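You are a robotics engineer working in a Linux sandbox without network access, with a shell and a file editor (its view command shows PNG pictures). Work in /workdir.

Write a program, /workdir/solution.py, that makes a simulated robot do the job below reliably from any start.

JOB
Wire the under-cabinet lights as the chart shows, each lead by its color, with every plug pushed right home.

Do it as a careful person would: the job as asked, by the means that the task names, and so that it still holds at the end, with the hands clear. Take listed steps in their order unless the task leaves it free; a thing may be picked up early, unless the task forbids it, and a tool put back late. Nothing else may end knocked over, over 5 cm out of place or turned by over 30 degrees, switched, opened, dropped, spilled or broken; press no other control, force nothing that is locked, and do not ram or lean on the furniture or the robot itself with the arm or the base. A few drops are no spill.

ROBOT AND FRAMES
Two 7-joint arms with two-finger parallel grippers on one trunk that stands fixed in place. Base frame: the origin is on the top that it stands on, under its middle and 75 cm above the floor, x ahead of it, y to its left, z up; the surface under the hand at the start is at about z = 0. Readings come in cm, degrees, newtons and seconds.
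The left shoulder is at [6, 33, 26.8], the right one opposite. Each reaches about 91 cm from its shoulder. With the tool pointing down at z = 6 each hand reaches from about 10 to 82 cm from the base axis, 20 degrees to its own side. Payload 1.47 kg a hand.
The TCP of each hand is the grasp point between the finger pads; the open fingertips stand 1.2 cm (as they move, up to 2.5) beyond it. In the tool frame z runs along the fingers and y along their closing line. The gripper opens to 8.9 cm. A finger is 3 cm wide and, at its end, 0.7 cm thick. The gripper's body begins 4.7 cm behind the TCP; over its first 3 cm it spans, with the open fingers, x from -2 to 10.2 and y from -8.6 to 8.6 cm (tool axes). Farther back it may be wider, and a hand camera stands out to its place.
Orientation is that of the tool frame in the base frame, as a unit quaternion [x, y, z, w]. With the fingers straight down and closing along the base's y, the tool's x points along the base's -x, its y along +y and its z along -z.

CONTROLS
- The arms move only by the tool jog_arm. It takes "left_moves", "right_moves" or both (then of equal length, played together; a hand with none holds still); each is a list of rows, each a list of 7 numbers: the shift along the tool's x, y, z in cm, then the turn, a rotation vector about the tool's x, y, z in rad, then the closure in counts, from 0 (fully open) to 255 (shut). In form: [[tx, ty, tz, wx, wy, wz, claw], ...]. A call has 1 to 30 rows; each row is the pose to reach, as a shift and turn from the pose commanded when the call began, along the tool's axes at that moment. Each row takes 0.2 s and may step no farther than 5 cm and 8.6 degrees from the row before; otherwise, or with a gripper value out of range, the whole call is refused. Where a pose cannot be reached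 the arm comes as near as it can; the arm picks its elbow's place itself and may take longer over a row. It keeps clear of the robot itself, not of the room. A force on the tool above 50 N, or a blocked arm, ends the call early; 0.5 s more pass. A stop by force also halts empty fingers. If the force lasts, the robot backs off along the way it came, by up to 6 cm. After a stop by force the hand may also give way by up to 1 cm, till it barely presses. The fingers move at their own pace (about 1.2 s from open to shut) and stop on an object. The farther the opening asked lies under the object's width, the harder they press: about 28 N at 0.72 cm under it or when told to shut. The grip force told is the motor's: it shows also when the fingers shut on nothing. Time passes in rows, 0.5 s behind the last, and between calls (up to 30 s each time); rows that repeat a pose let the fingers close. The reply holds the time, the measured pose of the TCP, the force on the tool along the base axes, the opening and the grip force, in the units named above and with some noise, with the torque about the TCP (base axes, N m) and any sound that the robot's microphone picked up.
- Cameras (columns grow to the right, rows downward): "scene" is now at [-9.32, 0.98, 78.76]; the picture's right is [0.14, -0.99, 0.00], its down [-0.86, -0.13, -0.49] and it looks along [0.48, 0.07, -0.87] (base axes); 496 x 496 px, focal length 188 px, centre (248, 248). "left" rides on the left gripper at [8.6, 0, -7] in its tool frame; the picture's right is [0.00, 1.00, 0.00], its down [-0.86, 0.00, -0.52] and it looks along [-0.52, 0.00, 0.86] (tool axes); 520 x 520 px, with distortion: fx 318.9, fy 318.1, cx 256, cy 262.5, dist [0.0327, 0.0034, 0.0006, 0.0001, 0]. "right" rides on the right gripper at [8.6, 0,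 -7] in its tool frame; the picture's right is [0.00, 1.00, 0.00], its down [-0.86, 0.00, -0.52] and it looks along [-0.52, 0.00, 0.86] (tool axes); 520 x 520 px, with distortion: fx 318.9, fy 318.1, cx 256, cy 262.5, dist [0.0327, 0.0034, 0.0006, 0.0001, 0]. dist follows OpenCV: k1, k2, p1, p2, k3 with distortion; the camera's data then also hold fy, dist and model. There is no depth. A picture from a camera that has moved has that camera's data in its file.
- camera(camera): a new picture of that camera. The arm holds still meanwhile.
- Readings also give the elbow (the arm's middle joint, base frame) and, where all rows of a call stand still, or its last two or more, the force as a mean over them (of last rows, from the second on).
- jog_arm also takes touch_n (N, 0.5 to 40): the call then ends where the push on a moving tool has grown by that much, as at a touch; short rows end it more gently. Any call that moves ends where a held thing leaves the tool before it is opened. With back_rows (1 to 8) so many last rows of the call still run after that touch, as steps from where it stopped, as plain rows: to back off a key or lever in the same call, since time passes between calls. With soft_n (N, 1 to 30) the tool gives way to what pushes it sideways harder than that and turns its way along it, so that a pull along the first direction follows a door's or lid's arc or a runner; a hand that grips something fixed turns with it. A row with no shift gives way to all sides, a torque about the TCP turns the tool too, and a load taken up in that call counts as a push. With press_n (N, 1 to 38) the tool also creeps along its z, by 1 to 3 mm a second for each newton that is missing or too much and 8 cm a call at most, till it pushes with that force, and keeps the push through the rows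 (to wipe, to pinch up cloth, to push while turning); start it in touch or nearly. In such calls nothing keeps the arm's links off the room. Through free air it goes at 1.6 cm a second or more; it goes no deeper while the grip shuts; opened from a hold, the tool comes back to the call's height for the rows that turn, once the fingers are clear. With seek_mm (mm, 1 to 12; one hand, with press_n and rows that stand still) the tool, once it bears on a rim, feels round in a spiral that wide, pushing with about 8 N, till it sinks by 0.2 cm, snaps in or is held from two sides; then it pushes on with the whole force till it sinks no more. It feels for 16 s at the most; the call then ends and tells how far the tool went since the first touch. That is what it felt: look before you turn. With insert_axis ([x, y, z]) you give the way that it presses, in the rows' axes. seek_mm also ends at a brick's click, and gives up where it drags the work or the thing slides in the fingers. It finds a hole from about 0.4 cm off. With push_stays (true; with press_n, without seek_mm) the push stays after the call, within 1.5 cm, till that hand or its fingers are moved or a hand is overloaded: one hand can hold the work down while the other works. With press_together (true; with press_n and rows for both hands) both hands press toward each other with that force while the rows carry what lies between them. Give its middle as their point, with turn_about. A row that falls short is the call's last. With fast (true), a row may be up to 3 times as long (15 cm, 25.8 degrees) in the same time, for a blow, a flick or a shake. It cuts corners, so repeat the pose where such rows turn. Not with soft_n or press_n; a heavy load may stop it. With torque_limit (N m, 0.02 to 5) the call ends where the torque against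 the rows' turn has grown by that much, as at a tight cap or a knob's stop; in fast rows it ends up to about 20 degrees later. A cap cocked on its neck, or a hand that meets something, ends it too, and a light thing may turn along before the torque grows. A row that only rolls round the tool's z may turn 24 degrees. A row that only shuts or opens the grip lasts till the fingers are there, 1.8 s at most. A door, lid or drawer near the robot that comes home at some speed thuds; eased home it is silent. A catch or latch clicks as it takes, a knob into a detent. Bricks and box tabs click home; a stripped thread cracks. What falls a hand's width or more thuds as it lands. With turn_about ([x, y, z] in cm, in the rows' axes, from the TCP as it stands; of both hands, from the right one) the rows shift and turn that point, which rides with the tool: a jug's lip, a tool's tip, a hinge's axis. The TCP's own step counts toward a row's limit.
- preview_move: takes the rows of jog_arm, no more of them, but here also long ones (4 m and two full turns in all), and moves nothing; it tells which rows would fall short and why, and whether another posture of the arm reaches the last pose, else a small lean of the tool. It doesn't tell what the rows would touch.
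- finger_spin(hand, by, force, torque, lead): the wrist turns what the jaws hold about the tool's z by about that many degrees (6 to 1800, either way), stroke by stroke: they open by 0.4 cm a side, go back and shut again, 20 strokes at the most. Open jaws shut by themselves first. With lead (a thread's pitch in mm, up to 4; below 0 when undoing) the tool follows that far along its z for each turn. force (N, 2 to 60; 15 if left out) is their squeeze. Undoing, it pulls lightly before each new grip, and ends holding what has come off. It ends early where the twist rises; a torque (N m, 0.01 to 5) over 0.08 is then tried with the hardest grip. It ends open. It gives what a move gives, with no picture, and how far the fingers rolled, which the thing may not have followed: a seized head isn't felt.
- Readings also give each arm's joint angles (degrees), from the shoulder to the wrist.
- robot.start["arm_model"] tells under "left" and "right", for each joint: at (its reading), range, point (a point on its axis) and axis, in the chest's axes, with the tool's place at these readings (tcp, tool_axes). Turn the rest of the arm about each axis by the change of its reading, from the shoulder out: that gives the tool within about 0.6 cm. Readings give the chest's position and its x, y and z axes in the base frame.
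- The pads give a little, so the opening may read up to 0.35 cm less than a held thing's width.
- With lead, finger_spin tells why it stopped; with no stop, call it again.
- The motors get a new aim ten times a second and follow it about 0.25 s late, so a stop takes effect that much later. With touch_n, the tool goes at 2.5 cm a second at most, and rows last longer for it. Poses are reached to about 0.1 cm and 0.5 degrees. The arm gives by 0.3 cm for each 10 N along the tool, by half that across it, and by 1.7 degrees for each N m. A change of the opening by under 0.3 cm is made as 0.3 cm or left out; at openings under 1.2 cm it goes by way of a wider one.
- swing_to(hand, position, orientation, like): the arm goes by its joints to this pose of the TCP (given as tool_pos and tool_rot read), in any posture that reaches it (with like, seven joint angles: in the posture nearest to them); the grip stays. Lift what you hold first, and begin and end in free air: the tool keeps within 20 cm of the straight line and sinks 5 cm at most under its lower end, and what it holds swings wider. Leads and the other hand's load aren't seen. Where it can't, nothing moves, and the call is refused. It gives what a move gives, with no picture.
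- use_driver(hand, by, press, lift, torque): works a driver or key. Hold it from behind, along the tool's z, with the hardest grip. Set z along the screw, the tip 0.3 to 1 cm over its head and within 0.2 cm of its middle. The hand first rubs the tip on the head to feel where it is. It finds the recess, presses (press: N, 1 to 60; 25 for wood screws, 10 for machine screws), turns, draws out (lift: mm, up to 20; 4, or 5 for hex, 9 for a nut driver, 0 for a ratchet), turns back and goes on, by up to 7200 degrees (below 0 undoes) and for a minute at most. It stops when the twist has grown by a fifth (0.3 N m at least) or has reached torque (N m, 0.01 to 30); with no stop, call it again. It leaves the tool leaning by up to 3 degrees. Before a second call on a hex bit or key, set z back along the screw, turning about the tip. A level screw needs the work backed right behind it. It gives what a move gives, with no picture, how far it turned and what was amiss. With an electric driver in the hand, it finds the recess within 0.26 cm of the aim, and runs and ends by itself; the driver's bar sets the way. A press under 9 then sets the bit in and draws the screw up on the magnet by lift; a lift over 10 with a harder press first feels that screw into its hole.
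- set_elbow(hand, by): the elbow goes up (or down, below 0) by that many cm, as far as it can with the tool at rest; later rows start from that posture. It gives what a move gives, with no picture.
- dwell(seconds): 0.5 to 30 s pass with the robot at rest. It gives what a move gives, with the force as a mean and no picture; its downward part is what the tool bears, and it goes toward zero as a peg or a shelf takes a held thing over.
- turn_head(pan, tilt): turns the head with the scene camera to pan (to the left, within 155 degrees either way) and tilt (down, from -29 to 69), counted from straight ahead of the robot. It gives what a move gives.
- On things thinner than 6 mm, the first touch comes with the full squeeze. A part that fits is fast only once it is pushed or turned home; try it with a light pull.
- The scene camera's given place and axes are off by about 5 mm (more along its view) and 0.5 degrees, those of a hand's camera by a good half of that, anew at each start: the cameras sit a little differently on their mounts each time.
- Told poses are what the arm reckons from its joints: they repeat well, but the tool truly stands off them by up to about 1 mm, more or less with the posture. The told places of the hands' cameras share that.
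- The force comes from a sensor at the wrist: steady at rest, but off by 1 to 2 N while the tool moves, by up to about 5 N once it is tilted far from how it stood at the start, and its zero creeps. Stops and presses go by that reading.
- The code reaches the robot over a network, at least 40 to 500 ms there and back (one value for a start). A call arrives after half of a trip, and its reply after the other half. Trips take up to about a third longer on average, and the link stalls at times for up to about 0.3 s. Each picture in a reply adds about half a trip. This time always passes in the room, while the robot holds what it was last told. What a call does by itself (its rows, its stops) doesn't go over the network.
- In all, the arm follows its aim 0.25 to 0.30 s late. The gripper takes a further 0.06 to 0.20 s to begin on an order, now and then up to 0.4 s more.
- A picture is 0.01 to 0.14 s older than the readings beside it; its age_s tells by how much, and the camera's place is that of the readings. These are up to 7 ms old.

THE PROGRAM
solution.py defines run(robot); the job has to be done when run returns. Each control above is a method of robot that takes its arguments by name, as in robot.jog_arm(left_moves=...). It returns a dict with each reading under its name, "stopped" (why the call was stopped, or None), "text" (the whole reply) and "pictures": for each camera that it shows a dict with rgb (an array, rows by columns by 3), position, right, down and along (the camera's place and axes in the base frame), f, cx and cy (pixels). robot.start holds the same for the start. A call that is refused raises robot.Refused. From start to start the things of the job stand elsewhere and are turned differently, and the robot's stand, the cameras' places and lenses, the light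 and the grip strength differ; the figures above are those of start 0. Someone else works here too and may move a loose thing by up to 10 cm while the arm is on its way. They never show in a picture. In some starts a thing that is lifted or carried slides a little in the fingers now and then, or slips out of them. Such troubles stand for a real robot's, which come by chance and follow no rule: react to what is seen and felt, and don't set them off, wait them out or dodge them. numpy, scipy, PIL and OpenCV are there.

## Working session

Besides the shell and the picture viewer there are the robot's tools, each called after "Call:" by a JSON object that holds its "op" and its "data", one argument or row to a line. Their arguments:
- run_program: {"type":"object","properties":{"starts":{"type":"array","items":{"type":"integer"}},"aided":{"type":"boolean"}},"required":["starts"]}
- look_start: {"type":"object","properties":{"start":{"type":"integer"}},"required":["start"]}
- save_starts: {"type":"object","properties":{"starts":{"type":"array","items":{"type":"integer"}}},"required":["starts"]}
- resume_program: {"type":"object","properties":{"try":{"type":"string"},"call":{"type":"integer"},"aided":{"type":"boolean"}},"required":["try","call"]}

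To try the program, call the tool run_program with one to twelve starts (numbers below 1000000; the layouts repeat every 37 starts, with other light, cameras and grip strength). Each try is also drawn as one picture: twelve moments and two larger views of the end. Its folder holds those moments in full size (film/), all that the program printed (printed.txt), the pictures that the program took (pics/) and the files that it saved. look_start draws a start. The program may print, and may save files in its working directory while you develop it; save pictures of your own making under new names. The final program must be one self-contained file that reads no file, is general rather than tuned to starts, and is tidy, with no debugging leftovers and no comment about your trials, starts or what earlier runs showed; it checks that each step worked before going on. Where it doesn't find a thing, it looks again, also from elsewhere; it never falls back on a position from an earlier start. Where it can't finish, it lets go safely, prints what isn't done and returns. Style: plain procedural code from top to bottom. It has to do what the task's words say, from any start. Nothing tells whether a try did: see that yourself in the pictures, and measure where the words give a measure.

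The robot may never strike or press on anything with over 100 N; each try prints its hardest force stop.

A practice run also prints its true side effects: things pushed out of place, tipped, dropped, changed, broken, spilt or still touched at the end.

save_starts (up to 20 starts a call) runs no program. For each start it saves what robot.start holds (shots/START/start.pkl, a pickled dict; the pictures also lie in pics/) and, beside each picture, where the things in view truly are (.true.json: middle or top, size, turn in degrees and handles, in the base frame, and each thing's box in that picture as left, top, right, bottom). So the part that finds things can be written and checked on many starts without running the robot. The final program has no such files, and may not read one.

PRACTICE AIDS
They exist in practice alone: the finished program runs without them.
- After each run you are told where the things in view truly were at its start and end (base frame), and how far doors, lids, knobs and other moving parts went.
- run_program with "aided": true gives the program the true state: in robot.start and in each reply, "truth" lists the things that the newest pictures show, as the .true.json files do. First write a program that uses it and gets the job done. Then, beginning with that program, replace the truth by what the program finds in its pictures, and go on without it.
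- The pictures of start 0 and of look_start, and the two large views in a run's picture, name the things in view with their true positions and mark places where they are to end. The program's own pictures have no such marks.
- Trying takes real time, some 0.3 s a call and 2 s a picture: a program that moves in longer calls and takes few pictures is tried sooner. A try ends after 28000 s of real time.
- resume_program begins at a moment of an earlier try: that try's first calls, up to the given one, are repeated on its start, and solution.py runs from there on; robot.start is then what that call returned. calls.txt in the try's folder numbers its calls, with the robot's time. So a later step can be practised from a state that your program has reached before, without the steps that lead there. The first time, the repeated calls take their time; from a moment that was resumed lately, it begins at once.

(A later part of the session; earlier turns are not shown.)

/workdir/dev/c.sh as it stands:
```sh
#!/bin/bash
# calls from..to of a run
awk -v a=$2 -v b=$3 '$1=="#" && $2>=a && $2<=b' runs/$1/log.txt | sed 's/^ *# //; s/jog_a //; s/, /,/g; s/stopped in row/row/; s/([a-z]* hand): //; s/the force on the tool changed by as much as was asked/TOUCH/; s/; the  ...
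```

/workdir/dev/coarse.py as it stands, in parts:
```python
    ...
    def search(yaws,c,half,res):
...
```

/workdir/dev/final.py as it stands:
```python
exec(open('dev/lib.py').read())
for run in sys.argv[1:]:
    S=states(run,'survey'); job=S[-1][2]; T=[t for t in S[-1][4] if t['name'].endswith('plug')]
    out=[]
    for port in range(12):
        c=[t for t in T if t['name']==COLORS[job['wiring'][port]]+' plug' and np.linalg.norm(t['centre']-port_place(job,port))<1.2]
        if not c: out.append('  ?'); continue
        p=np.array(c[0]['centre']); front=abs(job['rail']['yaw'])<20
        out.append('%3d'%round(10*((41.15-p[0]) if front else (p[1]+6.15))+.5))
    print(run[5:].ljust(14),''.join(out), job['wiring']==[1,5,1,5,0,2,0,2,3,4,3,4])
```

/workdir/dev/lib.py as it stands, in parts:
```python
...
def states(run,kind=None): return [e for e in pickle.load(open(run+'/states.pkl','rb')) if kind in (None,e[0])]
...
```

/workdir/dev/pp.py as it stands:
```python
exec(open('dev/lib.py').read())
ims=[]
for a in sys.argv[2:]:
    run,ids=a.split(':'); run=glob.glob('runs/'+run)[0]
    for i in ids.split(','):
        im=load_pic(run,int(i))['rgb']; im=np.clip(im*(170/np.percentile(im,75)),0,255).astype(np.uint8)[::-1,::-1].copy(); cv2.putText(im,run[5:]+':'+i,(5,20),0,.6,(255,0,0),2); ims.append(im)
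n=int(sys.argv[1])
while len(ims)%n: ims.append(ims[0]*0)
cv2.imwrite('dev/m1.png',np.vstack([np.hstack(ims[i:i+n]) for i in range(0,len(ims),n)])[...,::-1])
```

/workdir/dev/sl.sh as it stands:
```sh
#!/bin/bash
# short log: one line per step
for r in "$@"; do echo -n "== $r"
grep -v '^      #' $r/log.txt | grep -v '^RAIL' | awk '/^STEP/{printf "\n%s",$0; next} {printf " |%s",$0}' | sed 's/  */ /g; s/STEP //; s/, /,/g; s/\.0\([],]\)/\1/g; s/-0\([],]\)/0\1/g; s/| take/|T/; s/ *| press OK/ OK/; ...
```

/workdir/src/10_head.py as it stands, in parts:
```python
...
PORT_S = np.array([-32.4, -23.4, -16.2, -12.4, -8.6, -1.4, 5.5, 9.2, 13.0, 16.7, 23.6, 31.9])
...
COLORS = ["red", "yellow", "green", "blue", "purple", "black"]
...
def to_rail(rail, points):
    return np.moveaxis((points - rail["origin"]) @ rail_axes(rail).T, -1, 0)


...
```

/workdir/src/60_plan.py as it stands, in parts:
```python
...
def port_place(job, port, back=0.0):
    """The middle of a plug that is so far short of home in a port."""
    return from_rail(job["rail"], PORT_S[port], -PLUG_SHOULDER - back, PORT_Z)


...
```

Call:
{"op": "run_program", "data": {
  "starts": [23,60,97,134,20,131,48,59],
  "aided": true
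}}

```text
start 23: the program ran to its end; ended at 1547 s after 530 calls; force stops 0; side effects: none; picture: runs/018_start23/film.png
truly, at the start (base frame, cm): black lead middle [47.9, 18.1, 0.2]; black plug middle [68.6, 14.1, 0.6], turned -101.0 degrees; black plug middle [27.2, 22.1, 0.6], turned 79.0 degrees; yellow lead middle [41.9, 8.5, 0.2]; yellow plug middle [63.0, 9.1, 0.6], turned -88.0 degrees; yellow plug middle [20.9, 7.9, 0.6], turned 92.0 degrees; red lead middle [52.6, 11.8, 0.2]; red plug middle [73.4, 9.0, 0.6], turned -98.0 degrees; red plug middle [31.7, 14.6, 0.6], turned 82.0 degrees; green lead middle [45.3, 3.4, 0.2]; green plug middle [66.4, 3.8, 0.6], turned -89.0 degrees; green plug middle [24.2, 3.0, 0.6], turned 91.0 degrees; blue lead middle [60.5, 1.3, 0.2]; blue plug middle [81.6, 1.2, 0.6], turned -90.0 degrees; blue plug middle [39.4, 1.5, 0.6], turned 90.0 degrees; purple lead middle [39.9, -1.2, 0.2]
truly, at the end (base frame, cm): red lead middle [50.4, 2.7, 1.7]; red plug middle [45.6, -6.1, 4.3], turned 179.0 degrees; green lead middle [46.1, 4.0, 2.3]; green plug middle [52.5, -6.1, 4.2], turned -180.0 degrees; green plug middle [41.9, -6.1, 4.3], turned -179.0 degrees; blue lead middle [33.5, 4.8, 2.1]; blue plug middle [38.1, -6.1, 4.2], turned -179.0 degrees; blue plug middle [27.5, -6.1, 4.2], turned 180.0 degrees; purple lead middle [27.5, 4.2, 1.7]; purple plug middle [19.2, -6.2, 4.2], turned -180.0 degrees; purple plug middle [34.4, -6.1, 4.2], turned 180.0 degrees; wiring chart middle [60.0, -27.3, 13.3], turned -179.0 degrees
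All twelve plugs are home as the chart shows.
steps 22 none 1 failed 0

start 60: the program ran to its end; ended at 1496 s after 486 calls; force stops 0; side effects: none; picture: runs/018_start60/film.png
truly, at the start (base frame, cm): black lead middle [47.9, 18.1, 0.2]; black plug middle [68.6, 14.1, 0.6], turned -101.0 degrees; black plug middle [27.2, 22.1, 0.6], turned 79.0 degrees; yellow lead middle [41.9, 8.5, 0.2]; yellow plug middle [63.0, 9.1, 0.6], turned -88.0 degrees; yellow plug middle [20.9, 7.9, 0.6], turned 92.0 degrees; red lead middle [52.6, 11.8, 0.2]; red plug middle [73.4, 9.0, 0.6], turned -98.0 degrees; red plug middle [31.7, 14.6, 0.6], turned 82.0 degrees; green lead middle [45.3, 3.4, 0.2]; green plug middle [66.4, 3.8, 0.6], turned -89.0 degrees; green plug middle [24.2, 3.0, 0.6], turned 91.0 degrees; blue lead middle [60.5, 1.3, 0.2]; blue plug middle [81.6, 1.2, 0.6], turned -90.0 degrees; blue plug middle [39.4, 1.5, 0.6], turned 90.0 degrees; purple lead middle [39.9, -1.2, 0.2]
truly, at the end (base frame, cm): black plug middle [63.5, -6.1, 4.3], turned -179.0 degrees; red lead middle [52.2, 4.3, 2.0]; red plug middle [59.7, -6.1, 4.2], turned 180.0 degrees; red plug middle [45.6, -6.2, 4.2], turned -180.0 degrees; green lead middle [47.1, 4.5, 1.8]; green plug middle [52.5, -6.1, 4.2], turned 180.0 degrees; green plug middle [41.9, -6.2, 4.2], turned -180.0 degrees; blue lead middle [34.7, 4.5, 2.4]; blue plug middle [38.1, -6.2, 4.2], turned -175.0 degrees; blue plug middle [27.5, -6.2, 4.2], turned -161.0 degrees; purple lead middle [27.0, 4.3, 1.7]; purple plug middle [19.2, -6.2, 4.2], turned -180.0 degrees; purple plug middle [34.4, -6.1, 4.2], turned -180.0 degrees; wiring chart middle [60.0, -27.3, 13.3], turned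 -179.0 degrees
All twelve plugs are home as the chart shows.
steps 19 none 0 failed 2

start 97: the program ran to its end; ended at 1707 s after 616 calls; force stops 0; side effects: none; picture: runs/018_start97/film.png
truly, at the start (base frame, cm): black lead middle [47.9, 18.1, 0.2]; black plug middle [68.6, 14.1, 0.6], turned -101.0 degrees; black plug middle [27.2, 22.1, 0.6], turned 79.0 degrees; yellow lead middle [41.9, 8.5, 0.2]; yellow plug middle [63.0, 9.1, 0.6], turned -88.0 degrees; yellow plug middle [20.9, 7.9, 0.6], turned 92.0 degrees; red lead middle [52.6, 11.8, 0.2]; red plug middle [73.4, 9.0, 0.6], turned -98.0 degrees; red plug middle [31.7, 14.6, 0.6], turned 82.0 degrees; green lead middle [45.3, 3.4, 0.2]; green plug middle [66.4, 3.7, 0.6], turned -89.0 degrees; green plug middle [24.2, 3.0, 0.6], turned 91.0 degrees; blue lead middle [60.5, 1.3, 0.2]; blue plug middle [81.6, 1.2, 0.6], turned -90.0 degrees; blue plug middle [39.4, 1.5, 0.6], turned 90.0 degrees; purple lead middle [39.9, -1.2, 0.2]
truly, at the end (base frame, cm): red lead middle [52.6, 4.3, 2.1]; red plug middle [59.7, -6.2, 4.3], turned -180.0 degrees; red plug middle [45.6, -6.2, 4.2], turned -180.0 degrees; green lead middle [48.7, 3.5, 2.2]; green plug middle [52.5, -6.2, 4.2], turned -179.0 degrees; green plug middle [41.9, -6.2, 4.2], turned -180.0 degrees; blue lead middle [34.3, 3.7, 2.6]; blue plug middle [27.5, -6.2, 4.2], turned 0.0 degrees; blue plug middle [38.1, -6.1, 4.3], turned 2.0 degrees; purple lead middle [28.3, 3.8, 1.8]; purple plug middle [19.1, -6.2, 4.2], turned -178.0 degrees; purple plug middle [34.4, -6.1, 4.2], turned -179.0 degrees; wiring chart middle [60.0, -27.4, 13.3], turned -179.0 degrees
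All twelve plugs are home as the chart shows.
steps 24 none 0 failed 1

start 134: the program ran to its end; ended at 1505 s after 515 calls; force stops 0; side effects: none; picture: runs/018_start134/film.png
truly, at the start (base frame, cm): black lead middle [47.9, 18.1, 0.2]; black plug middle [68.6, 14.1, 0.6], turned -101.0 degrees; black plug middle [27.2, 22.1, 0.6], turned 79.0 degrees; yellow lead middle [41.9, 8.5, 0.2]; yellow plug middle [63.0, 9.1, 0.6], turned -88.0 degrees; yellow plug middle [20.9, 7.9, 0.6], turned 92.0 degrees; red lead middle [52.6, 11.8, 0.2]; red plug middle [73.4, 9.0, 0.6], turned -98.0 degrees; red plug middle [31.7, 14.6, 0.6], turned 82.0 degrees; green lead middle [45.3, 3.4, 0.2]; green plug middle [66.4, 3.7, 0.6], turned -89.0 degrees; green plug middle [24.2, 3.0, 0.6], turned 91.0 degrees; blue lead middle [60.5, 1.3, 0.2]; blue plug middle [81.6, 1.2, 0.6], turned -90.0 degrees; blue plug middle [39.4, 1.5, 0.6], turned 90.0 degrees; purple lead middle [39.9, -1.2, 0.2]
truly, at the end (base frame, cm): red lead middle [52.7, 4.6, 2.2]; red plug middle [45.6, -6.2, 4.2], turned 180.0 degrees; green lead middle [47.1, 4.6, 2.1]; green plug middle [52.5, -6.2, 4.2], turned 180.0 degrees; green plug middle [41.9, -6.2, 4.2], turned -180.0 degrees; blue lead middle [33.5, 4.6, 1.9]; blue plug middle [38.1, -6.2, 4.2], turned 180.0 degrees; blue plug middle [27.5, -6.2, 4.2], turned -180.0 degrees; purple lead middle [27.5, 4.2, 1.8]; purple plug middle [19.2, -6.2, 4.2], turned -179.0 degrees; purple plug middle [34.4, -6.2, 4.2], turned -180.0 degrees; wiring chart middle [60.0, -27.4, 13.3], turned -179.0 degrees
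All twelve plugs are home as the chart shows.
steps 19 none 0 failed 3

start 20: the program ran to its end; ended at 1524 s after 593 calls; force stops 0; side effects: none; picture: runs/018_start20/film.png
truly, at the start (base frame, cm): black lead middle [51.8, 15.0, 0.2]; black plug middle [72.6, 11.5, 0.6], turned -99.0 degrees; black plug middle [31.0, 18.4, 0.6], turned 81.0 degrees; yellow lead middle [43.9, 13.1, 0.2]; yellow plug middle [64.8, 10.1, 0.6], turned -98.0 degrees; yellow plug middle [23.0, 16.0, 0.6], turned 82.0 degrees; red lead middle [63.7, 6.5, 0.2]; red plug middle [84.7, 4.9, 0.6], turned -94.0 degrees; red plug middle [42.7, 8.1, 0.6], turned 86.0 degrees; green lead middle [49.7, 4.0, 0.2]; green plug middle [70.8, 3.1, 0.6], turned -92.0 degrees; green plug middle [28.7, 4.8, 0.6], turned 88.0 degrees; blue lead middle [60.0, -5.7, 0.2]; blue plug middle [81.0, -5.6, 0.6], turned -90.0 degrees; blue plug middle [38.9, -5.7, 0.6], turned 90.0 degrees; purple lead middle [49.9, -2.1, 0.2]
truly, at the end (base frame, cm): red lead middle [47.4, 0.3, 4.0]; red plug middle [59.7, -6.1, 4.2], turned -162.0 degrees; red plug middle [45.6, -6.1, 4.2], turned 1.0 degrees; green lead middle [45.3, 4.2, 1.8]; green plug middle [52.5, -6.1, 4.2], turned 180.0 degrees; green plug middle [41.9, -6.2, 4.2], turned -180.0 degrees; blue lead middle [36.3, 3.3, 1.5]; blue plug middle [38.1, -6.2, 4.2], turned -178.0 degrees; blue plug middle [27.5, -6.2, 4.2], turned 145.0 degrees; purple lead middle [30.7, 0.4, 2.1]; purple plug middle [34.4, -6.1, 4.3], turned -178.0 degrees; purple plug middle [19.2, -6.2, 4.2], turned 180.0 degrees; wiring chart middle [58.4, -28.4, 13.3], turned 179.0 degrees
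All twelve plugs are home as the chart shows.
steps 25 none 0 failed 0

start 131: the program ran to its end; ended at 1477 s after 568 calls; force stops 0; side effects: none; picture: runs/018_start131/film.png
truly, at the start (base frame, cm): black lead middle [51.8, 15.0, 0.2]; black plug middle [72.6, 11.5, 0.6], turned -99.0 degrees; black plug middle [31.0, 18.4, 0.6], turned 81.0 degrees; yellow lead middle [43.9, 13.1, 0.2]; yellow plug middle [64.8, 10.1, 0.6], turned -98.0 degrees; yellow plug middle [23.0, 16.0, 0.6], turned 82.0 degrees; red lead middle [63.7, 6.5, 0.2]; red plug middle [84.7, 4.9, 0.6], turned -94.0 degrees; red plug middle [42.7, 8.1, 0.6], turned 86.0 degrees; green lead middle [49.7, 4.0, 0.2]; green plug middle [70.8, 3.1, 0.6], turned -92.0 degrees; green plug middle [28.7, 4.8, 0.6], turned 88.0 degrees; blue lead middle [60.0, -5.7, 0.2]; blue plug middle [81.0, -5.6, 0.6], turned -90.0 degrees; blue plug middle [38.9, -5.7, 0.6], turned 90.0 degrees; purple lead middle [49.9, -2.1, 0.2]
truly, at the end (base frame, cm): red lead middle [49.5, 3.4, 2.2]; red plug middle [45.6, -6.0, 4.2], turned -179.0 degrees; green lead middle [47.2, 4.5, 1.8]; green plug middle [52.5, -6.2, 4.2], turned 180.0 degrees; green plug middle [41.9, -6.2, 4.2], turned -180.0 degrees; blue lead middle [33.7, 4.3, 1.7]; blue plug middle [38.2, -6.1, 4.2], turned 178.0 degrees; blue plug middle [27.5, -6.1, 4.3], turned -179.0 degrees; purple lead middle [28.0, 4.2, 1.9]; purple plug middle [34.4, -6.1, 4.2], turned 180.0 degrees; purple plug middle [19.2, -6.2, 4.2], turned -180.0 degrees; wiring chart middle [58.4, -28.4, 13.3], turned 179.0 degrees
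All twelve plugs are home as the chart shows.
steps 24 none 0 failed 0

start 48: the program ran to its end; ended at 1372 s after 519 calls; force stops 0; side effects: none; picture: runs/018_start48/film.png
truly, at the start (base frame, cm): black lead middle [22.7, 6.4, 0.3]; black plug middle [22.9, 27.4, 0.6], turned -1.0 degrees; black plug middle [22.3, -14.7, 1.0], turned 178.0 degrees; yellow lead middle [22.2, -14.6, 0.2]; yellow plug middle [17.2, 5.9, 0.6], turned 14.0 degrees; yellow plug middle [27.1, -35.1, 0.6], turned -166.0 degrees; red lead middle [26.4, 7.7, 0.2]; red plug middle [26.5, 28.8, 0.6], turned 0.0 degrees; red plug middle [26.3, -13.4, 0.6], turned 180.0 degrees; green lead middle [37.2, -5.0, 0.3]; green plug middle [41.7, 15.6, 0.6], turned -10.0 degrees; green plug middle [33.4, -25.7, 0.6], turned 170.0 degrees; blue lead middle [39.8, 7.5, 0.3]; blue plug middle [41.2, 28.5, 0.6], turned -3.0 degrees; blue plug middle [38.5, -13.5, 0.6], turned 179.0 degrees; purple lead middle [40.1, -16.0, 0.4]
truly, at the end (base frame, cm): black lead middle [31.5, 16.0, 1.8]; black plug middle [41.1, 8.5, 4.1], turned -98.0 degrees; yellow lead middle [30.8, 20.4, 1.9]; yellow plug middle [41.2, 12.3, 4.2], turned -90.0 degrees; red lead middle [31.0, -4.0, 2.4]; red plug middle [41.2, 4.7, 4.2], turned -90.0 degrees; red plug middle [41.2, -9.4, 4.2], turned -90.0 degrees; green lead middle [31.4, -9.0, 1.9]; green plug middle [41.2, -2.5, 4.2], turned -90.0 degrees; green plug middle [41.2, -13.1, 4.2], turned -90.0 degrees; blue lead middle [30.8, -21.5, 2.4]; blue plug middle [41.2, -27.5, 4.2], turned -90.0 degrees; blue plug middle [41.1, -16.9, 4.1], turned -91.0 degrees; purple lead middle [32.9, -27.1, 1.8]; purple plug middle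 [41.2, -35.8, 4.2], turned -90.0 degrees; purple plug middle [41.1, -20.6, 4.3], turned 90.0 degrees
All twelve plugs are home as the chart shows.
steps 24 none 0 failed 0

start 59: the program ran to its end; ended at 1070 s after 431 calls; force stops 0; side effects: none; picture: runs/018_start59/film.png
truly, at the start (base frame, cm): black lead middle [20.9, -0.2, 0.2]; black plug middle [22.4, 20.9, 0.6], turned -4.0 degrees; black plug middle [19.4, -21.2, 0.6], turned 176.0 degrees; yellow lead middle [24.8, -5.4, 0.2]; yellow plug middle [25.9, 15.7, 0.6], turned -3.0 degrees; yellow plug middle [23.8, -26.4, 0.6], turned 177.0 degrees; red lead middle [29.2, 0.0, 0.2]; red plug middle [29.7, 21.1, 0.6], turned -1.0 degrees; green lead middle [40.8, -21.1, 0.2]; green plug middle [41.4, 0.0, 0.6], turned -1.0 degrees; green plug middle [40.3, -42.1, 0.6], turned 178.0 degrees; blue lead middle [39.1, 1.9, 0.2]; blue plug middle [39.3, 23.0, 0.6], turned -1.0 degrees; blue plug middle [38.9, -19.2, 0.6], turned 179.0 degrees; purple lead middle [35.6, -5.0, 0.2]; purple plug middle [36.4, 16.1, 0.6], turned -2.0 degrees
truly, at the end (base frame, cm): black lead middle [30.4, 14.2, 1.8]; black plug middle [41.2, 8.5, 4.1], turned -90.0 degrees; yellow lead middle [30.9, 20.5, 1.7]; yellow plug middle [41.2, 12.3, 4.2], turned -90.0 degrees; red lead middle [30.6, -2.0, 1.9]; red plug middle [41.2, -9.4, 4.2], turned -90.0 degrees; red plug middle [41.2, 4.7, 4.2], turned -90.0 degrees; green lead middle [31.1, -6.8, 1.7]; green plug middle [41.2, -2.5, 4.2], turned -89.0 degrees; green plug middle [41.2, -13.1, 4.2], turned -90.0 degrees; blue lead middle [31.2, -19.6, 1.8]; blue plug middle [41.1, -27.5, 4.2], turned -90.0 degrees; blue plug middle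 [41.2, -16.9, 4.2], turned -90.0 degrees; purple lead middle [30.7, -27.7, 1.8]; purple plug middle [41.2, -35.8, 4.2], turned -90.0 degrees; purple plug middle [41.2, -20.6, 4.3], turned -90.0 degrees
All twelve plugs are home as the chart shows.
steps 19 none 0 failed 0
```

```bash
cd /workdir; python dev/swivel.py runs/018_*; python dev/final.py runs/018_*; bash dev/sl.sh runs/018_start131 | tail -12 | cut -c1-220; bash dev/sl.sh runs/018_start* | grep -E '==|FAILED|STOP|HEARD|GONE|NONE|REFUSED' | sed 's/\[\[.*\]\]//' | cut -c1-250; python - <<'E'
exec(open('dev/lib.py').read())
for run in ['runs/018_start97','runs/018_start134']:
    print([(e[1],t['centre'][1]) for e in states(run) for t in ((e[4] if e[0]=='survey' else e[5] if e[0]=='closer' else None) or []) if 'chart' in t['name']])
print([(e[1],[t['centre'] for t in e[4] if t['name']=='red plug']) for e in states('runs/018_start131','survey')][-10:])
E
```

```text
018_start131  max swivel low  -32 at 27 r p90 16 any 32 J1max 85 swings 35 chart 14 at 537 
018_start134  max swivel low   36 at 364 r p90 21 any 172 J1max 80 swings 29 chart 16 at 138 
018_start20   max swivel low   26 at 221 r p90 15 any 171 J1max 81 swings 42 chart 16 at 584 
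018_start23   max swivel low   38 at 301 r p90 17 any 176 J1max 100 swings 37 chart 14 at 499 
018_start48   max swivel low  -24 at 412 r p90 18 any 163 J1max 63 swings 3 
018_start59   max swivel low  -25 at 278 l p90 17 any 162 J1max 83 swings 2 
018_start60   max swivel low   33 at 336 r p90 21 any 179 J1max 170 swings 28 chart 16 at 216 
018_start97   max swivel low   28 at 479 r p90 17 any 174 J1max 83 swings 39 chart 16 at 401 
018_start131     1  1  1  1  1  0  2  0  1  ?  1  ? True
018_start134     1  1  0  0  1  0  0  0  0  ?  0  ? True
018_start20      1  1  1  1  1  1  1  0  0  ?  0  ? True
018_start23      1  1  1  1  1  1  1  1  1  ?  1  ? True
018_start48      0  0  0  1  0  0  0  0  1  ?  0  ? True
018_start59      0  0  0  0  0  0  0  0  0  ?  1  ? True
018_start60      1  1  1  1  1  1  0  0  0  ?  0  ? True
018_start97      1  1  0  1  0  0  0  0  1  ?  0  ? True
303 p64 red cord r [56,9] 385 -> [37,0] |T 2.64 0.25 
320 p67 red side r [50,10] 19 -> 4 |T 2.99 | down [58,5]
336 p70 red side r [58,5] 4 -> 4 |T 2.57 |H [0.1,-0.1] -6 true [0.1,-0.1] -5 OK
357 p75 yellow side l [26,12] -152 -> 2 L[43,21] |T 2.65 OK | @ [-7,-2] 16
383 p80 yellow side r [37,18] 148 -> 0 |T 3.01 | down [43,22]
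400 p83 yellow side r [43,22] 150 -> 0 |T 2.62 OK
424 p88 black side r [32,19] 167 -> 3 L[37,18] |T 2.67 OK | @ [-37,-14] -31
450 p93 black seated l [63,-5] -90 -> 3 L[38,19] | seated 3 | HEARD pop 457 |H [0.4,-0.2] 0 true [0.4,0] -3 OK | @ [-7,-6] 36
475 p97 black side r [32,13] 171 -> 1 |T 2.93 | down [35,18]
493 p100 black side r [35,17] 171 -> 1 |T 2.63 OK
530 p109 check [1,3] [[16,20],[12,14,14],[7,4,10,10,9],[1,2,4]] | seated 1 | shove 0.07 | seated 3 1.23 | shove 0.04
567 p115 check [1,3] [[18,22],[11,12,11],[8,2,10,9,8],[1,2,3]]
== runs/018_start131
278 p60 red seated l [46,-5] -90 -> 6 L[70,21] | seated 6 | HEARD pop 285 OK | @ [8,-8] -45
450 p93 black seated l [63,-5] -90 -> 3 L[38,19] | seated 3 | HEARD pop 457 |H [0.4,-0.2] 0 true [0.4,0] -3 OK | @ [-7,-6] 36
== runs/018_start134
235 p54 red seated l [46,-5] -90 -> 6 L[70,21] | seated 6 | HEARD pop 242 OK | @ [6,-2] -33
315 p69 yellow side l [63,9] 3 -> 2 L[37,13] |T 2.61 | shove 0.05 | press FAILED [-15.93,-2.24,6.42] 1.2 |H [-0.1,-0.1] 3 true [-0.1,-0.1] 4 OK | @ [5,0] 54
351 p76 yellow side r [43,14] -159 -> 0 |T 2.68 | shove 0.08 | press FAILED [-30.99,-2.28,6.35] 1.2 |H [-0.1,-0.3] 0 true [-0.1,-0.1] -4 | shove 0.1 | press FAILED [-31.01,-2.24,6.19] 1.2 | down [45,21]
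== runs/018_start20
363 p76 black seated l [64,-5] -90 -> 3 L[38,19] | seated 3 | HEARD pop 370 |H [0.3,0] 0 true [0.3,0] -1 OK | @ [-6,-3] 32
481 p100 purple seated l [19,-5] -90 -> 11 L[45,19] | seated 11 | HEARD pop 488 |H [0.3,0] 0 true [0.3,0] 0 OK | @ [8,-14] -79
== runs/018_start23
238 p54 black seated l [63,-5] -90 -> 3 L[38,19] | seated 3 | HEARD pop 245 |H [0.3,-0.1] 0 true [0.4,0] -1 OK | @ [-38,-15] -28
263 p58 black seated r [63,-5] -90 -> 3 L[29,3] | seated 3 | HEARD pop 269 OK | @ [0,2] 26
310 p67 yellow side l [62,9] 2 -> 2 L[42,19] | closer NONE 
381 p81 red seated l [60,-5] -90 -> 4 L[33,18] | seated 4 | HEARD pop 388 |H [0.3,-0.1] 0 true [0.3,0] -2 OK | @ [-5,-2] 21
== runs/018_start48
273 p64 purple seated l [40,-36] 0 -> 11 L[26,-3] | seated 11 | HEARD pop 279 |H [0.4,-0.1] 0 true [0.3,0] -1 OK | @ [-1,-2] -97
== runs/018_start59
== runs/018_start60
289 p66 yellow side r [34,11] -180 -> 0 |T 2.93 | down [37,15] | STOP 298 (right hand): the held thing left the tool;
373 p82 black side r [29,10] 176 -> 1 |T 2.63 |H [-0.1,-0.3] -2 true [-0.1,-0.2] -6 | shove 0.07 | press FAILED [-22.73,-2.11,6.37] 1.22 |H [-0.1,-0.3] 0 true [-0.1,-0.3] -2 | shove 0.06 | press FAILED [-22.73,-2.11,6.2] 1.22 | down [34,16]
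== runs/018_start97
136 p34 green seated l [42,-5] -90 -> 7 L[65,22] | seated 7 | HEARD pop 143 |H [0.3,-0.1] 0 true [0.2,-0.1] -1 OK | MISSING 42
168 p42 green seated r [42,-5] -90 -> 7 L[14,17] | seated 7 1.19 | HEARD pop 174 OK | @ [-5,-5] 35
207 p49 green seated l [42,-5] -90 -> 7 L[70,17] | seated 7 1.19 | HEARD pop 214 OK | @ [3,1] 19
273 p61 blue cord l [56,0] 348 -> [30,5] |T 2.89 0.12 | STOP 283 touch | MISSING 64
516 p108 black side r [41,20] 175 -> 1 |T 2.63 1.19 | shove 0.06 | press FAILED [-22.58,-1.98,6.56] 1.19 OK
[]
[(30, -27.4)]
[(70, [[59.2, 4.8, 0.7], [45.6, -6.0, 4.2]]), (75, [[59.7, -6.1, 4.3], [45.6, -6.0, 4.2]]), (80, [[59.7, -6.1, 4.3], [45.6, -6.0, 4.2]]), (83, [[59.7, -6.1, 4.3], [45.6, -6.0, 4.2]]), (88, [[59.7, -6.1, 4.3], [45.6, -6.0, 4.2]]), (93, [[59.7, -6.1, 4.3], [45.6, -6.0, 4.2]]), (97, [[59.7, -6.1, 4.2], [45.6, -6.0, 4.2]]), (100, [[59.7, -6.1, 4.2], [45.6, -6.0, 4.2]]), (105, [[59.7, -6.1, 4.2], [45.6, -6.0, 4.2]]), (111, [[59.7, -6.1, 4.2], [45.6, -6.0, 4.2]])]
```

```bash
cd /workdir && python - <<'E'
exec(open('dev/lib.py').read())
G=[]
for run in sorted(glob.glob('runs/01[5678]_*')):
    S=states(run)
    for i,e in enumerate(S):
        if e[0]!='proud': continue
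        job=e[2]; T=[t for t in S[i-1][4] if t['name'].endswith('plug')]; front=abs(job['rail']['yaw'])<20
        gaps={p:[] for p in range(12)}
        for f in e[3]:
            f={p:max(v,-1) for p,v in f.items() if p not in (1,3)}
            for p,v in f.items(): gaps[p].append(max(np.percentile([*f.values()],75),-.15)-v)
        for p in gaps:
            c=[t for t in T if t['name']==COLORS[job['wiring'][p]]+' plug' and np.linalg.norm(t['centre']-port_place(job,p))<1.2]
            tr=-1 if not c else round(10*((41.15-c[0]['centre'][0]) if front else (c[0]['centre'][1]+6.15))+.5)
            if gaps[p]: G.append((p,front,tr,np.mean(gaps[p]),len(gaps[p])))
G=np.array(G)
for p in [0,2,4,5,6,7,8,9,10,11]:
    g=G[G[:,0]==p]; print(p,'n views %.1f'%g[:,4].mean(),'pct',np.percentile(g[:,3],[5,50,90,97]).round(2),'>.04: %.2f'%(g[:,3]>.04).mean())
for fr in (1,0):
  for tr in sorted(set(G[:,2])):
    g=G[(G[:,2]==tr)&(G[:,1]==fr)]
    if len(g): print('front',fr,'truth',tr,len(g),np.percentile(g[:,3],[0,10,50,90,100]).round(2))
E
```

```text
0 n views 1.0 pct [-0.    0.02  0.04  0.05] >.04: 0.09
2 n views 2.0 pct [-0.01 -0.    0.01  0.01] >.04: 0.00
4 n views 1.0 pct [-0.    0.01  0.01  0.02] >.04: 0.00
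5 n views 1.9 pct [-0.    0.02  0.03  0.04] >.04: 0.02
6 n views 1.0 pct [-0.01  0.    0.02  0.03] >.04: 0.02
7 n views 1.0 pct [0.   0.01 0.03 0.06] >.04: 0.05
8 n views 1.4 pct [-0.01  0.    0.01  0.03] >.04: 0.02
9 n views 2.0 pct [-0.02 -0.    0.01  0.02] >.04: 0.00
10 n views 1.0 pct [-0.    0.02  0.03  0.05] >.04: 0.07
11 n views 1.0 pct [-0.    0.02  0.04  0.06] >.04: 0.12
front 1 truth -1.0 116 [-0.03 -0.01  0.01  0.04  0.08]
front 1 truth 0.0 400 [-0.02 -0.    0.01  0.02  0.05]
front 1 truth 1.0 57 [-0.01 -0.    0.01  0.04  0.05]
front 1 truth 2.0 1 [0.1 0.1 0.1 0.1 0.1]
front 0 truth -1.0 46 [-0.02 -0.01  0.    0.02  0.06]
front 0 truth 0.0 64 [-0.01 -0.    0.01  0.03  0.04]
front 0 truth 1.0 114 [-0.01 -0.    0.    0.03  0.06]
front 0 truth 2.0 3 [0.06 0.06 0.07 0.13 0.14]
front 0 truth 3.0 2 [0.21 0.21 0.21 0.21 0.21]
front 0 truth 6.0 1 [0.58 0.58 0.58 0.58 0.58]
```

```bash
cd /workdir && cat > dev/seek.py <<'E'
exec(open('dev/lib.py').read())
D=[]
for run in sorted(sum([glob.glob(a) for a in sys.argv[1:]],[])):
    job=states(run,'survey')[0][2]; L=[l for l in open(run+'/log.txt')]
    for i,l in enumerate(L):
        if "'press_n'" in l:
            P=[np.array(eval(re.search(r'\[.*?\]',x)[0])) for x in (L[i-2],L[i-1],l)]; hand={'l':'left','r':'right'}[l.split()[4]]
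            a,b,c=[to_rail(job['rail'],p+job['errors'][hand][6:]) for p in P]; port=np.abs(PORT_S-a[0]).argmin()
            ok=any('press OK' in x for x in L[i+1:i+4]); t=float(l.split()[2])-float(L[i-1].split()[2])
            D.append((abs(job['rail']['yaw'])>20,hand=='right',port,ok,c[0]-a[0],c[2]-a[2],t,b[1],run[5:],l.split()[1]))
A=np.array([d[:8] for d in D],float)
for side in (0,1):
  for h in (0,1):
    for p in range(12):
        g=A[(A[:,0]==side)&(A[:,1]==h)&(A[:,2]==p)]
        if len(g)>1: o=g[g[:,3]==1]; print('FS'[side],'lr'[h],p,len(g),'fail',len(g)-len(o),'ds',o[:,4].mean().round(2),o[:,4].std().round(2),'dz',o[:,5].mean().round(2),o[:,5].std().round(2),'t',np.median(o[:,6]).round(1))
for d in D:
    if not d[3]: print(d[8:],'lr'[d[1]],d[2],np.round(d[4:8],2))
E
python dev/seek.py 'runs/01[5678]_*'; bash dev/c.sh 018_start60 386 404 | cut -c1-200; python dev/pp.py 2 018_start131:92,93
```

```text
F l 0 23 fail 0 ds -0.01 0.06 dz 0.05 0.07 t 4.3
F l 1 19 fail 0 ds -0.0 0.08 dz 0.05 0.08 t 4.2
F l 2 28 fail 1 ds 0.01 0.06 dz 0.03 0.08 t 4.0
F l 3 27 fail 0 ds 0.01 0.07 dz 0.06 0.05 t 4.3
F l 4 12 fail 0 ds 0.01 0.06 dz 0.06 0.04 t 4.1
F l 5 5 fail 0 ds 0.0 0.02 dz 0.0 0.05 t 4.1
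F l 6 19 fail 0 ds 0.05 0.06 dz 0.04 0.08 t 4.2
F l 7 15 fail 0 ds 0.02 0.06 dz 0.04 0.06 t 3.8
F l 8 13 fail 2 ds 0.02 0.04 dz 0.01 0.06 t 3.9
F l 9 8 fail 0 ds -0.0 0.05 dz 0.08 0.09 t 4.0
F l 10 8 fail 0 ds 0.05 0.07 dz 0.06 0.04 t 3.9
F r 0 6 fail 0 ds -0.04 0.05 dz 0.04 0.08 t 4.4
F r 1 11 fail 1 ds -0.0 0.07 dz 0.07 0.08 t 5.0
F r 2 2 fail 0 ds 0.02 0.05 dz 0.03 0.04 t 5.2
F r 3 2 fail 0 ds 0.01 0.02 dz 0.06 0.06 t 4.5
F r 4 17 fail 0 ds 0.0 0.03 dz 0.03 0.08 t 4.4
F r 5 24 fail 0 ds -0.01 0.05 dz 0.02 0.08 t 4.4
F r 6 11 fail 0 ds 0.01 0.03 dz 0.03 0.07 t 4.3
F r 7 16 fail 1 ds 0.0 0.05 dz -0.01 0.08 t 3.9
F r 8 20 fail 0 ds -0.02 0.07 dz 0.02 0.08 t 4.2
F r 9 25 fail 0 ds -0.03 0.08 dz 0.04 0.06 t 4.2
F r 10 22 fail 0 ds -0.01 0.05 dz 0.02 0.07 t 4.2
F r 11 29 fail 0 ds 0.01 0.07 dz 0.06 0.14 t 4.2
S l 2 12 fail 1 ds -0.05 0.05 dz 0.05 0.11 t 4.5
S l 3 14 fail 0 ds -0.04 0.05 dz 0.05 0.06 t 4.2
S l 4 10 fail 0 ds -0.03 0.04 dz 0.03 0.12 t 4.7
S l 5 10 fail 0 ds -0.01 0.06 dz 0.03 0.06 t 6.5
S l 6 13 fail 0 ds -0.04 0.06 dz -0.01 0.07 t 4.4
S l 7 16 fail 0 ds -0.03 0.07 dz -0.02 0.09 t 4.4
S l 8 9 fail 0 ds -0.06 0.07 dz 0.03 0.08 t 4.2
S l 10 11 fail 0 ds 0.02 0.07 dz -0.02 0.08 t 4.1
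S l 11 12 fail 0 ds -0.0 0.04 dz -0.01 0.1 t 4.2
S r 0 13 fail 2 ds 0.08 0.06 dz 0.09 0.05 t 3.7
S r 1 15 fail 4 ds 0.06 0.08 dz 0.05 0.15 t 4.0
S r 3 2 fail 0 ds 0.1 0.01 dz 0.12 0.08 t 4.6
S r 4 2 fail 0 ds 0.05 0.01 dz 0.07 0.04 t 3.5
S r 6 2 fail 0 ds -0.03 0.0 dz 0.07 0.1 t 3.5
S r 7 3 fail 0 ds 0.07 0.06 dz 0.08 0.1 t 4.7
S r 8 6 fail 4 ds 0.18 0.0 dz 0.15 0.12 t 8.3
S r 9 11 fail 0 ds 0.04 0.06 dz 0.08 0.11 t 4.0
('015_start20', '117') r 8 [-0.01  0.15  6.7  -2.61]
('015_start20', '445') r 1 [ 0.1   0.34  9.9  -2.67]
('015_start23', '267') r 8 [ 0.6   0.61 17.5  -2.91]
('015_start23', '304') r 8 [ 0.01  0.25 10.6  -2.81]
('015_start23', '314') r 8 [-0.01  0.37  9.   -2.84]
('016_start21', '330') l 2 [-0.04  0.28  5.6  -3.58]
('016_start22', '80') l 8 [-0.02  0.07  7.1  -2.55]
('016_start22', '90') l 8 [ 0.07  0.8  17.8  -1.61]
('016_start26', '211') r 7 [ 0.03  0.14  2.9  -3.53]
('017_start36', '342') r 1 [-0.04  0.22  5.9  -2.74]
('017_start60', '310') r 5 [-0.09  0.59  9.3  -2.82]
('018_start134', '334') l 2 [-0.1  -0.05  6.5  -3.34]
('018_start134', '368') r 0 [ 0.13  0.43 11.7  -2.86]
('018_start134', '378') r 0 [ 0.31  0.4   3.6  -3.01]
('018_start60', '390') r 1 [ 0.16  0.41 10.6  -2.85]
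('018_start60', '400') r 1 [ 0.16  0.29  9.5  -2.66]
('018_start97', '533') r 1 [ 0.25  0.46  9.6  -2.68]
386 1223.2 r [74.05,-2.42,6.16] F [0.2,-0.4,0.2] w 1.22 {'touch_n': 6}  
387 picture 85 right
388 1225.4 r [74.08,-3.62,5.93] F [0.1,-0.4,0.2] w 1.22   
389 1227.7 r [74.06,-4.54,6.09] F [-0.7,0.4,2.2] w 1.22 {'touch_n': 5} row 5 TOUCH 
390 1238.3 r [73.92,-5.21,6.34] F [1.0,0.7,1.1] w 1.22 {'press_n': 22} row 10 it sank and bears again,or is held from two sides 
391 1243.3 r [73.83,-5.28,6.37] F [0.6,-0.2,0.7] w 1.22 {'touch_n': 22} row 21 TOUCH 
392 1245.6 r [73.82,-2.46,6.4] F [0.4,-0.4,0.2] w 1.22   
393 1248.0 r [73.78,-2.5,10.03] F [0.3,-0.4,0.0] w 1.22 {'touch_n': 6}  
394 1250.2 r [72.6,-2.49,12.82] F [0.1,-0.3,0.1] w 1.22 {'touch_n': 7}  
395 picture 86 right
396 1254.7 r [74.06,-2.47,6.14] F [0.0,-0.6,0.4] w 1.22 {'touch_n': 6}  
397 picture 87 right
398 1257.0 r [74.06,-3.7,5.89] F [-0.1,-0.6,0.0] w 1.22   
399 1258.9 r [74.04,-4.73,5.99] F [0.1,4.4,-0.2] w 1.22 {'touch_n': 5}  
400 1268.4 r [73.9,-5.22,6.18] F [0.5,0.5,0.2] w 1.22 {'press_n': 22} row 10 it sank and bears again,or is held from two sides 
401 1273.5 r [73.83,-5.28,6.2] F [0.5,0.5,0.1] w 1.22 {'touch_n': 22} row 21 TOUCH 
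402 1275.8 r [73.79,-2.45,6.2] F [0.4,-0.9,-0.1] w 1.22   
403 1278.3 r [73.79,-2.45,10.04] F [0.2,-0.6,0.1] w 1.22 {'touch_n': 8}  
404 1292.8 r [43.3,11.46,10.05] F [-0.2,-0.5,0.5] w 1.22 {'touch_n': 7}  
```

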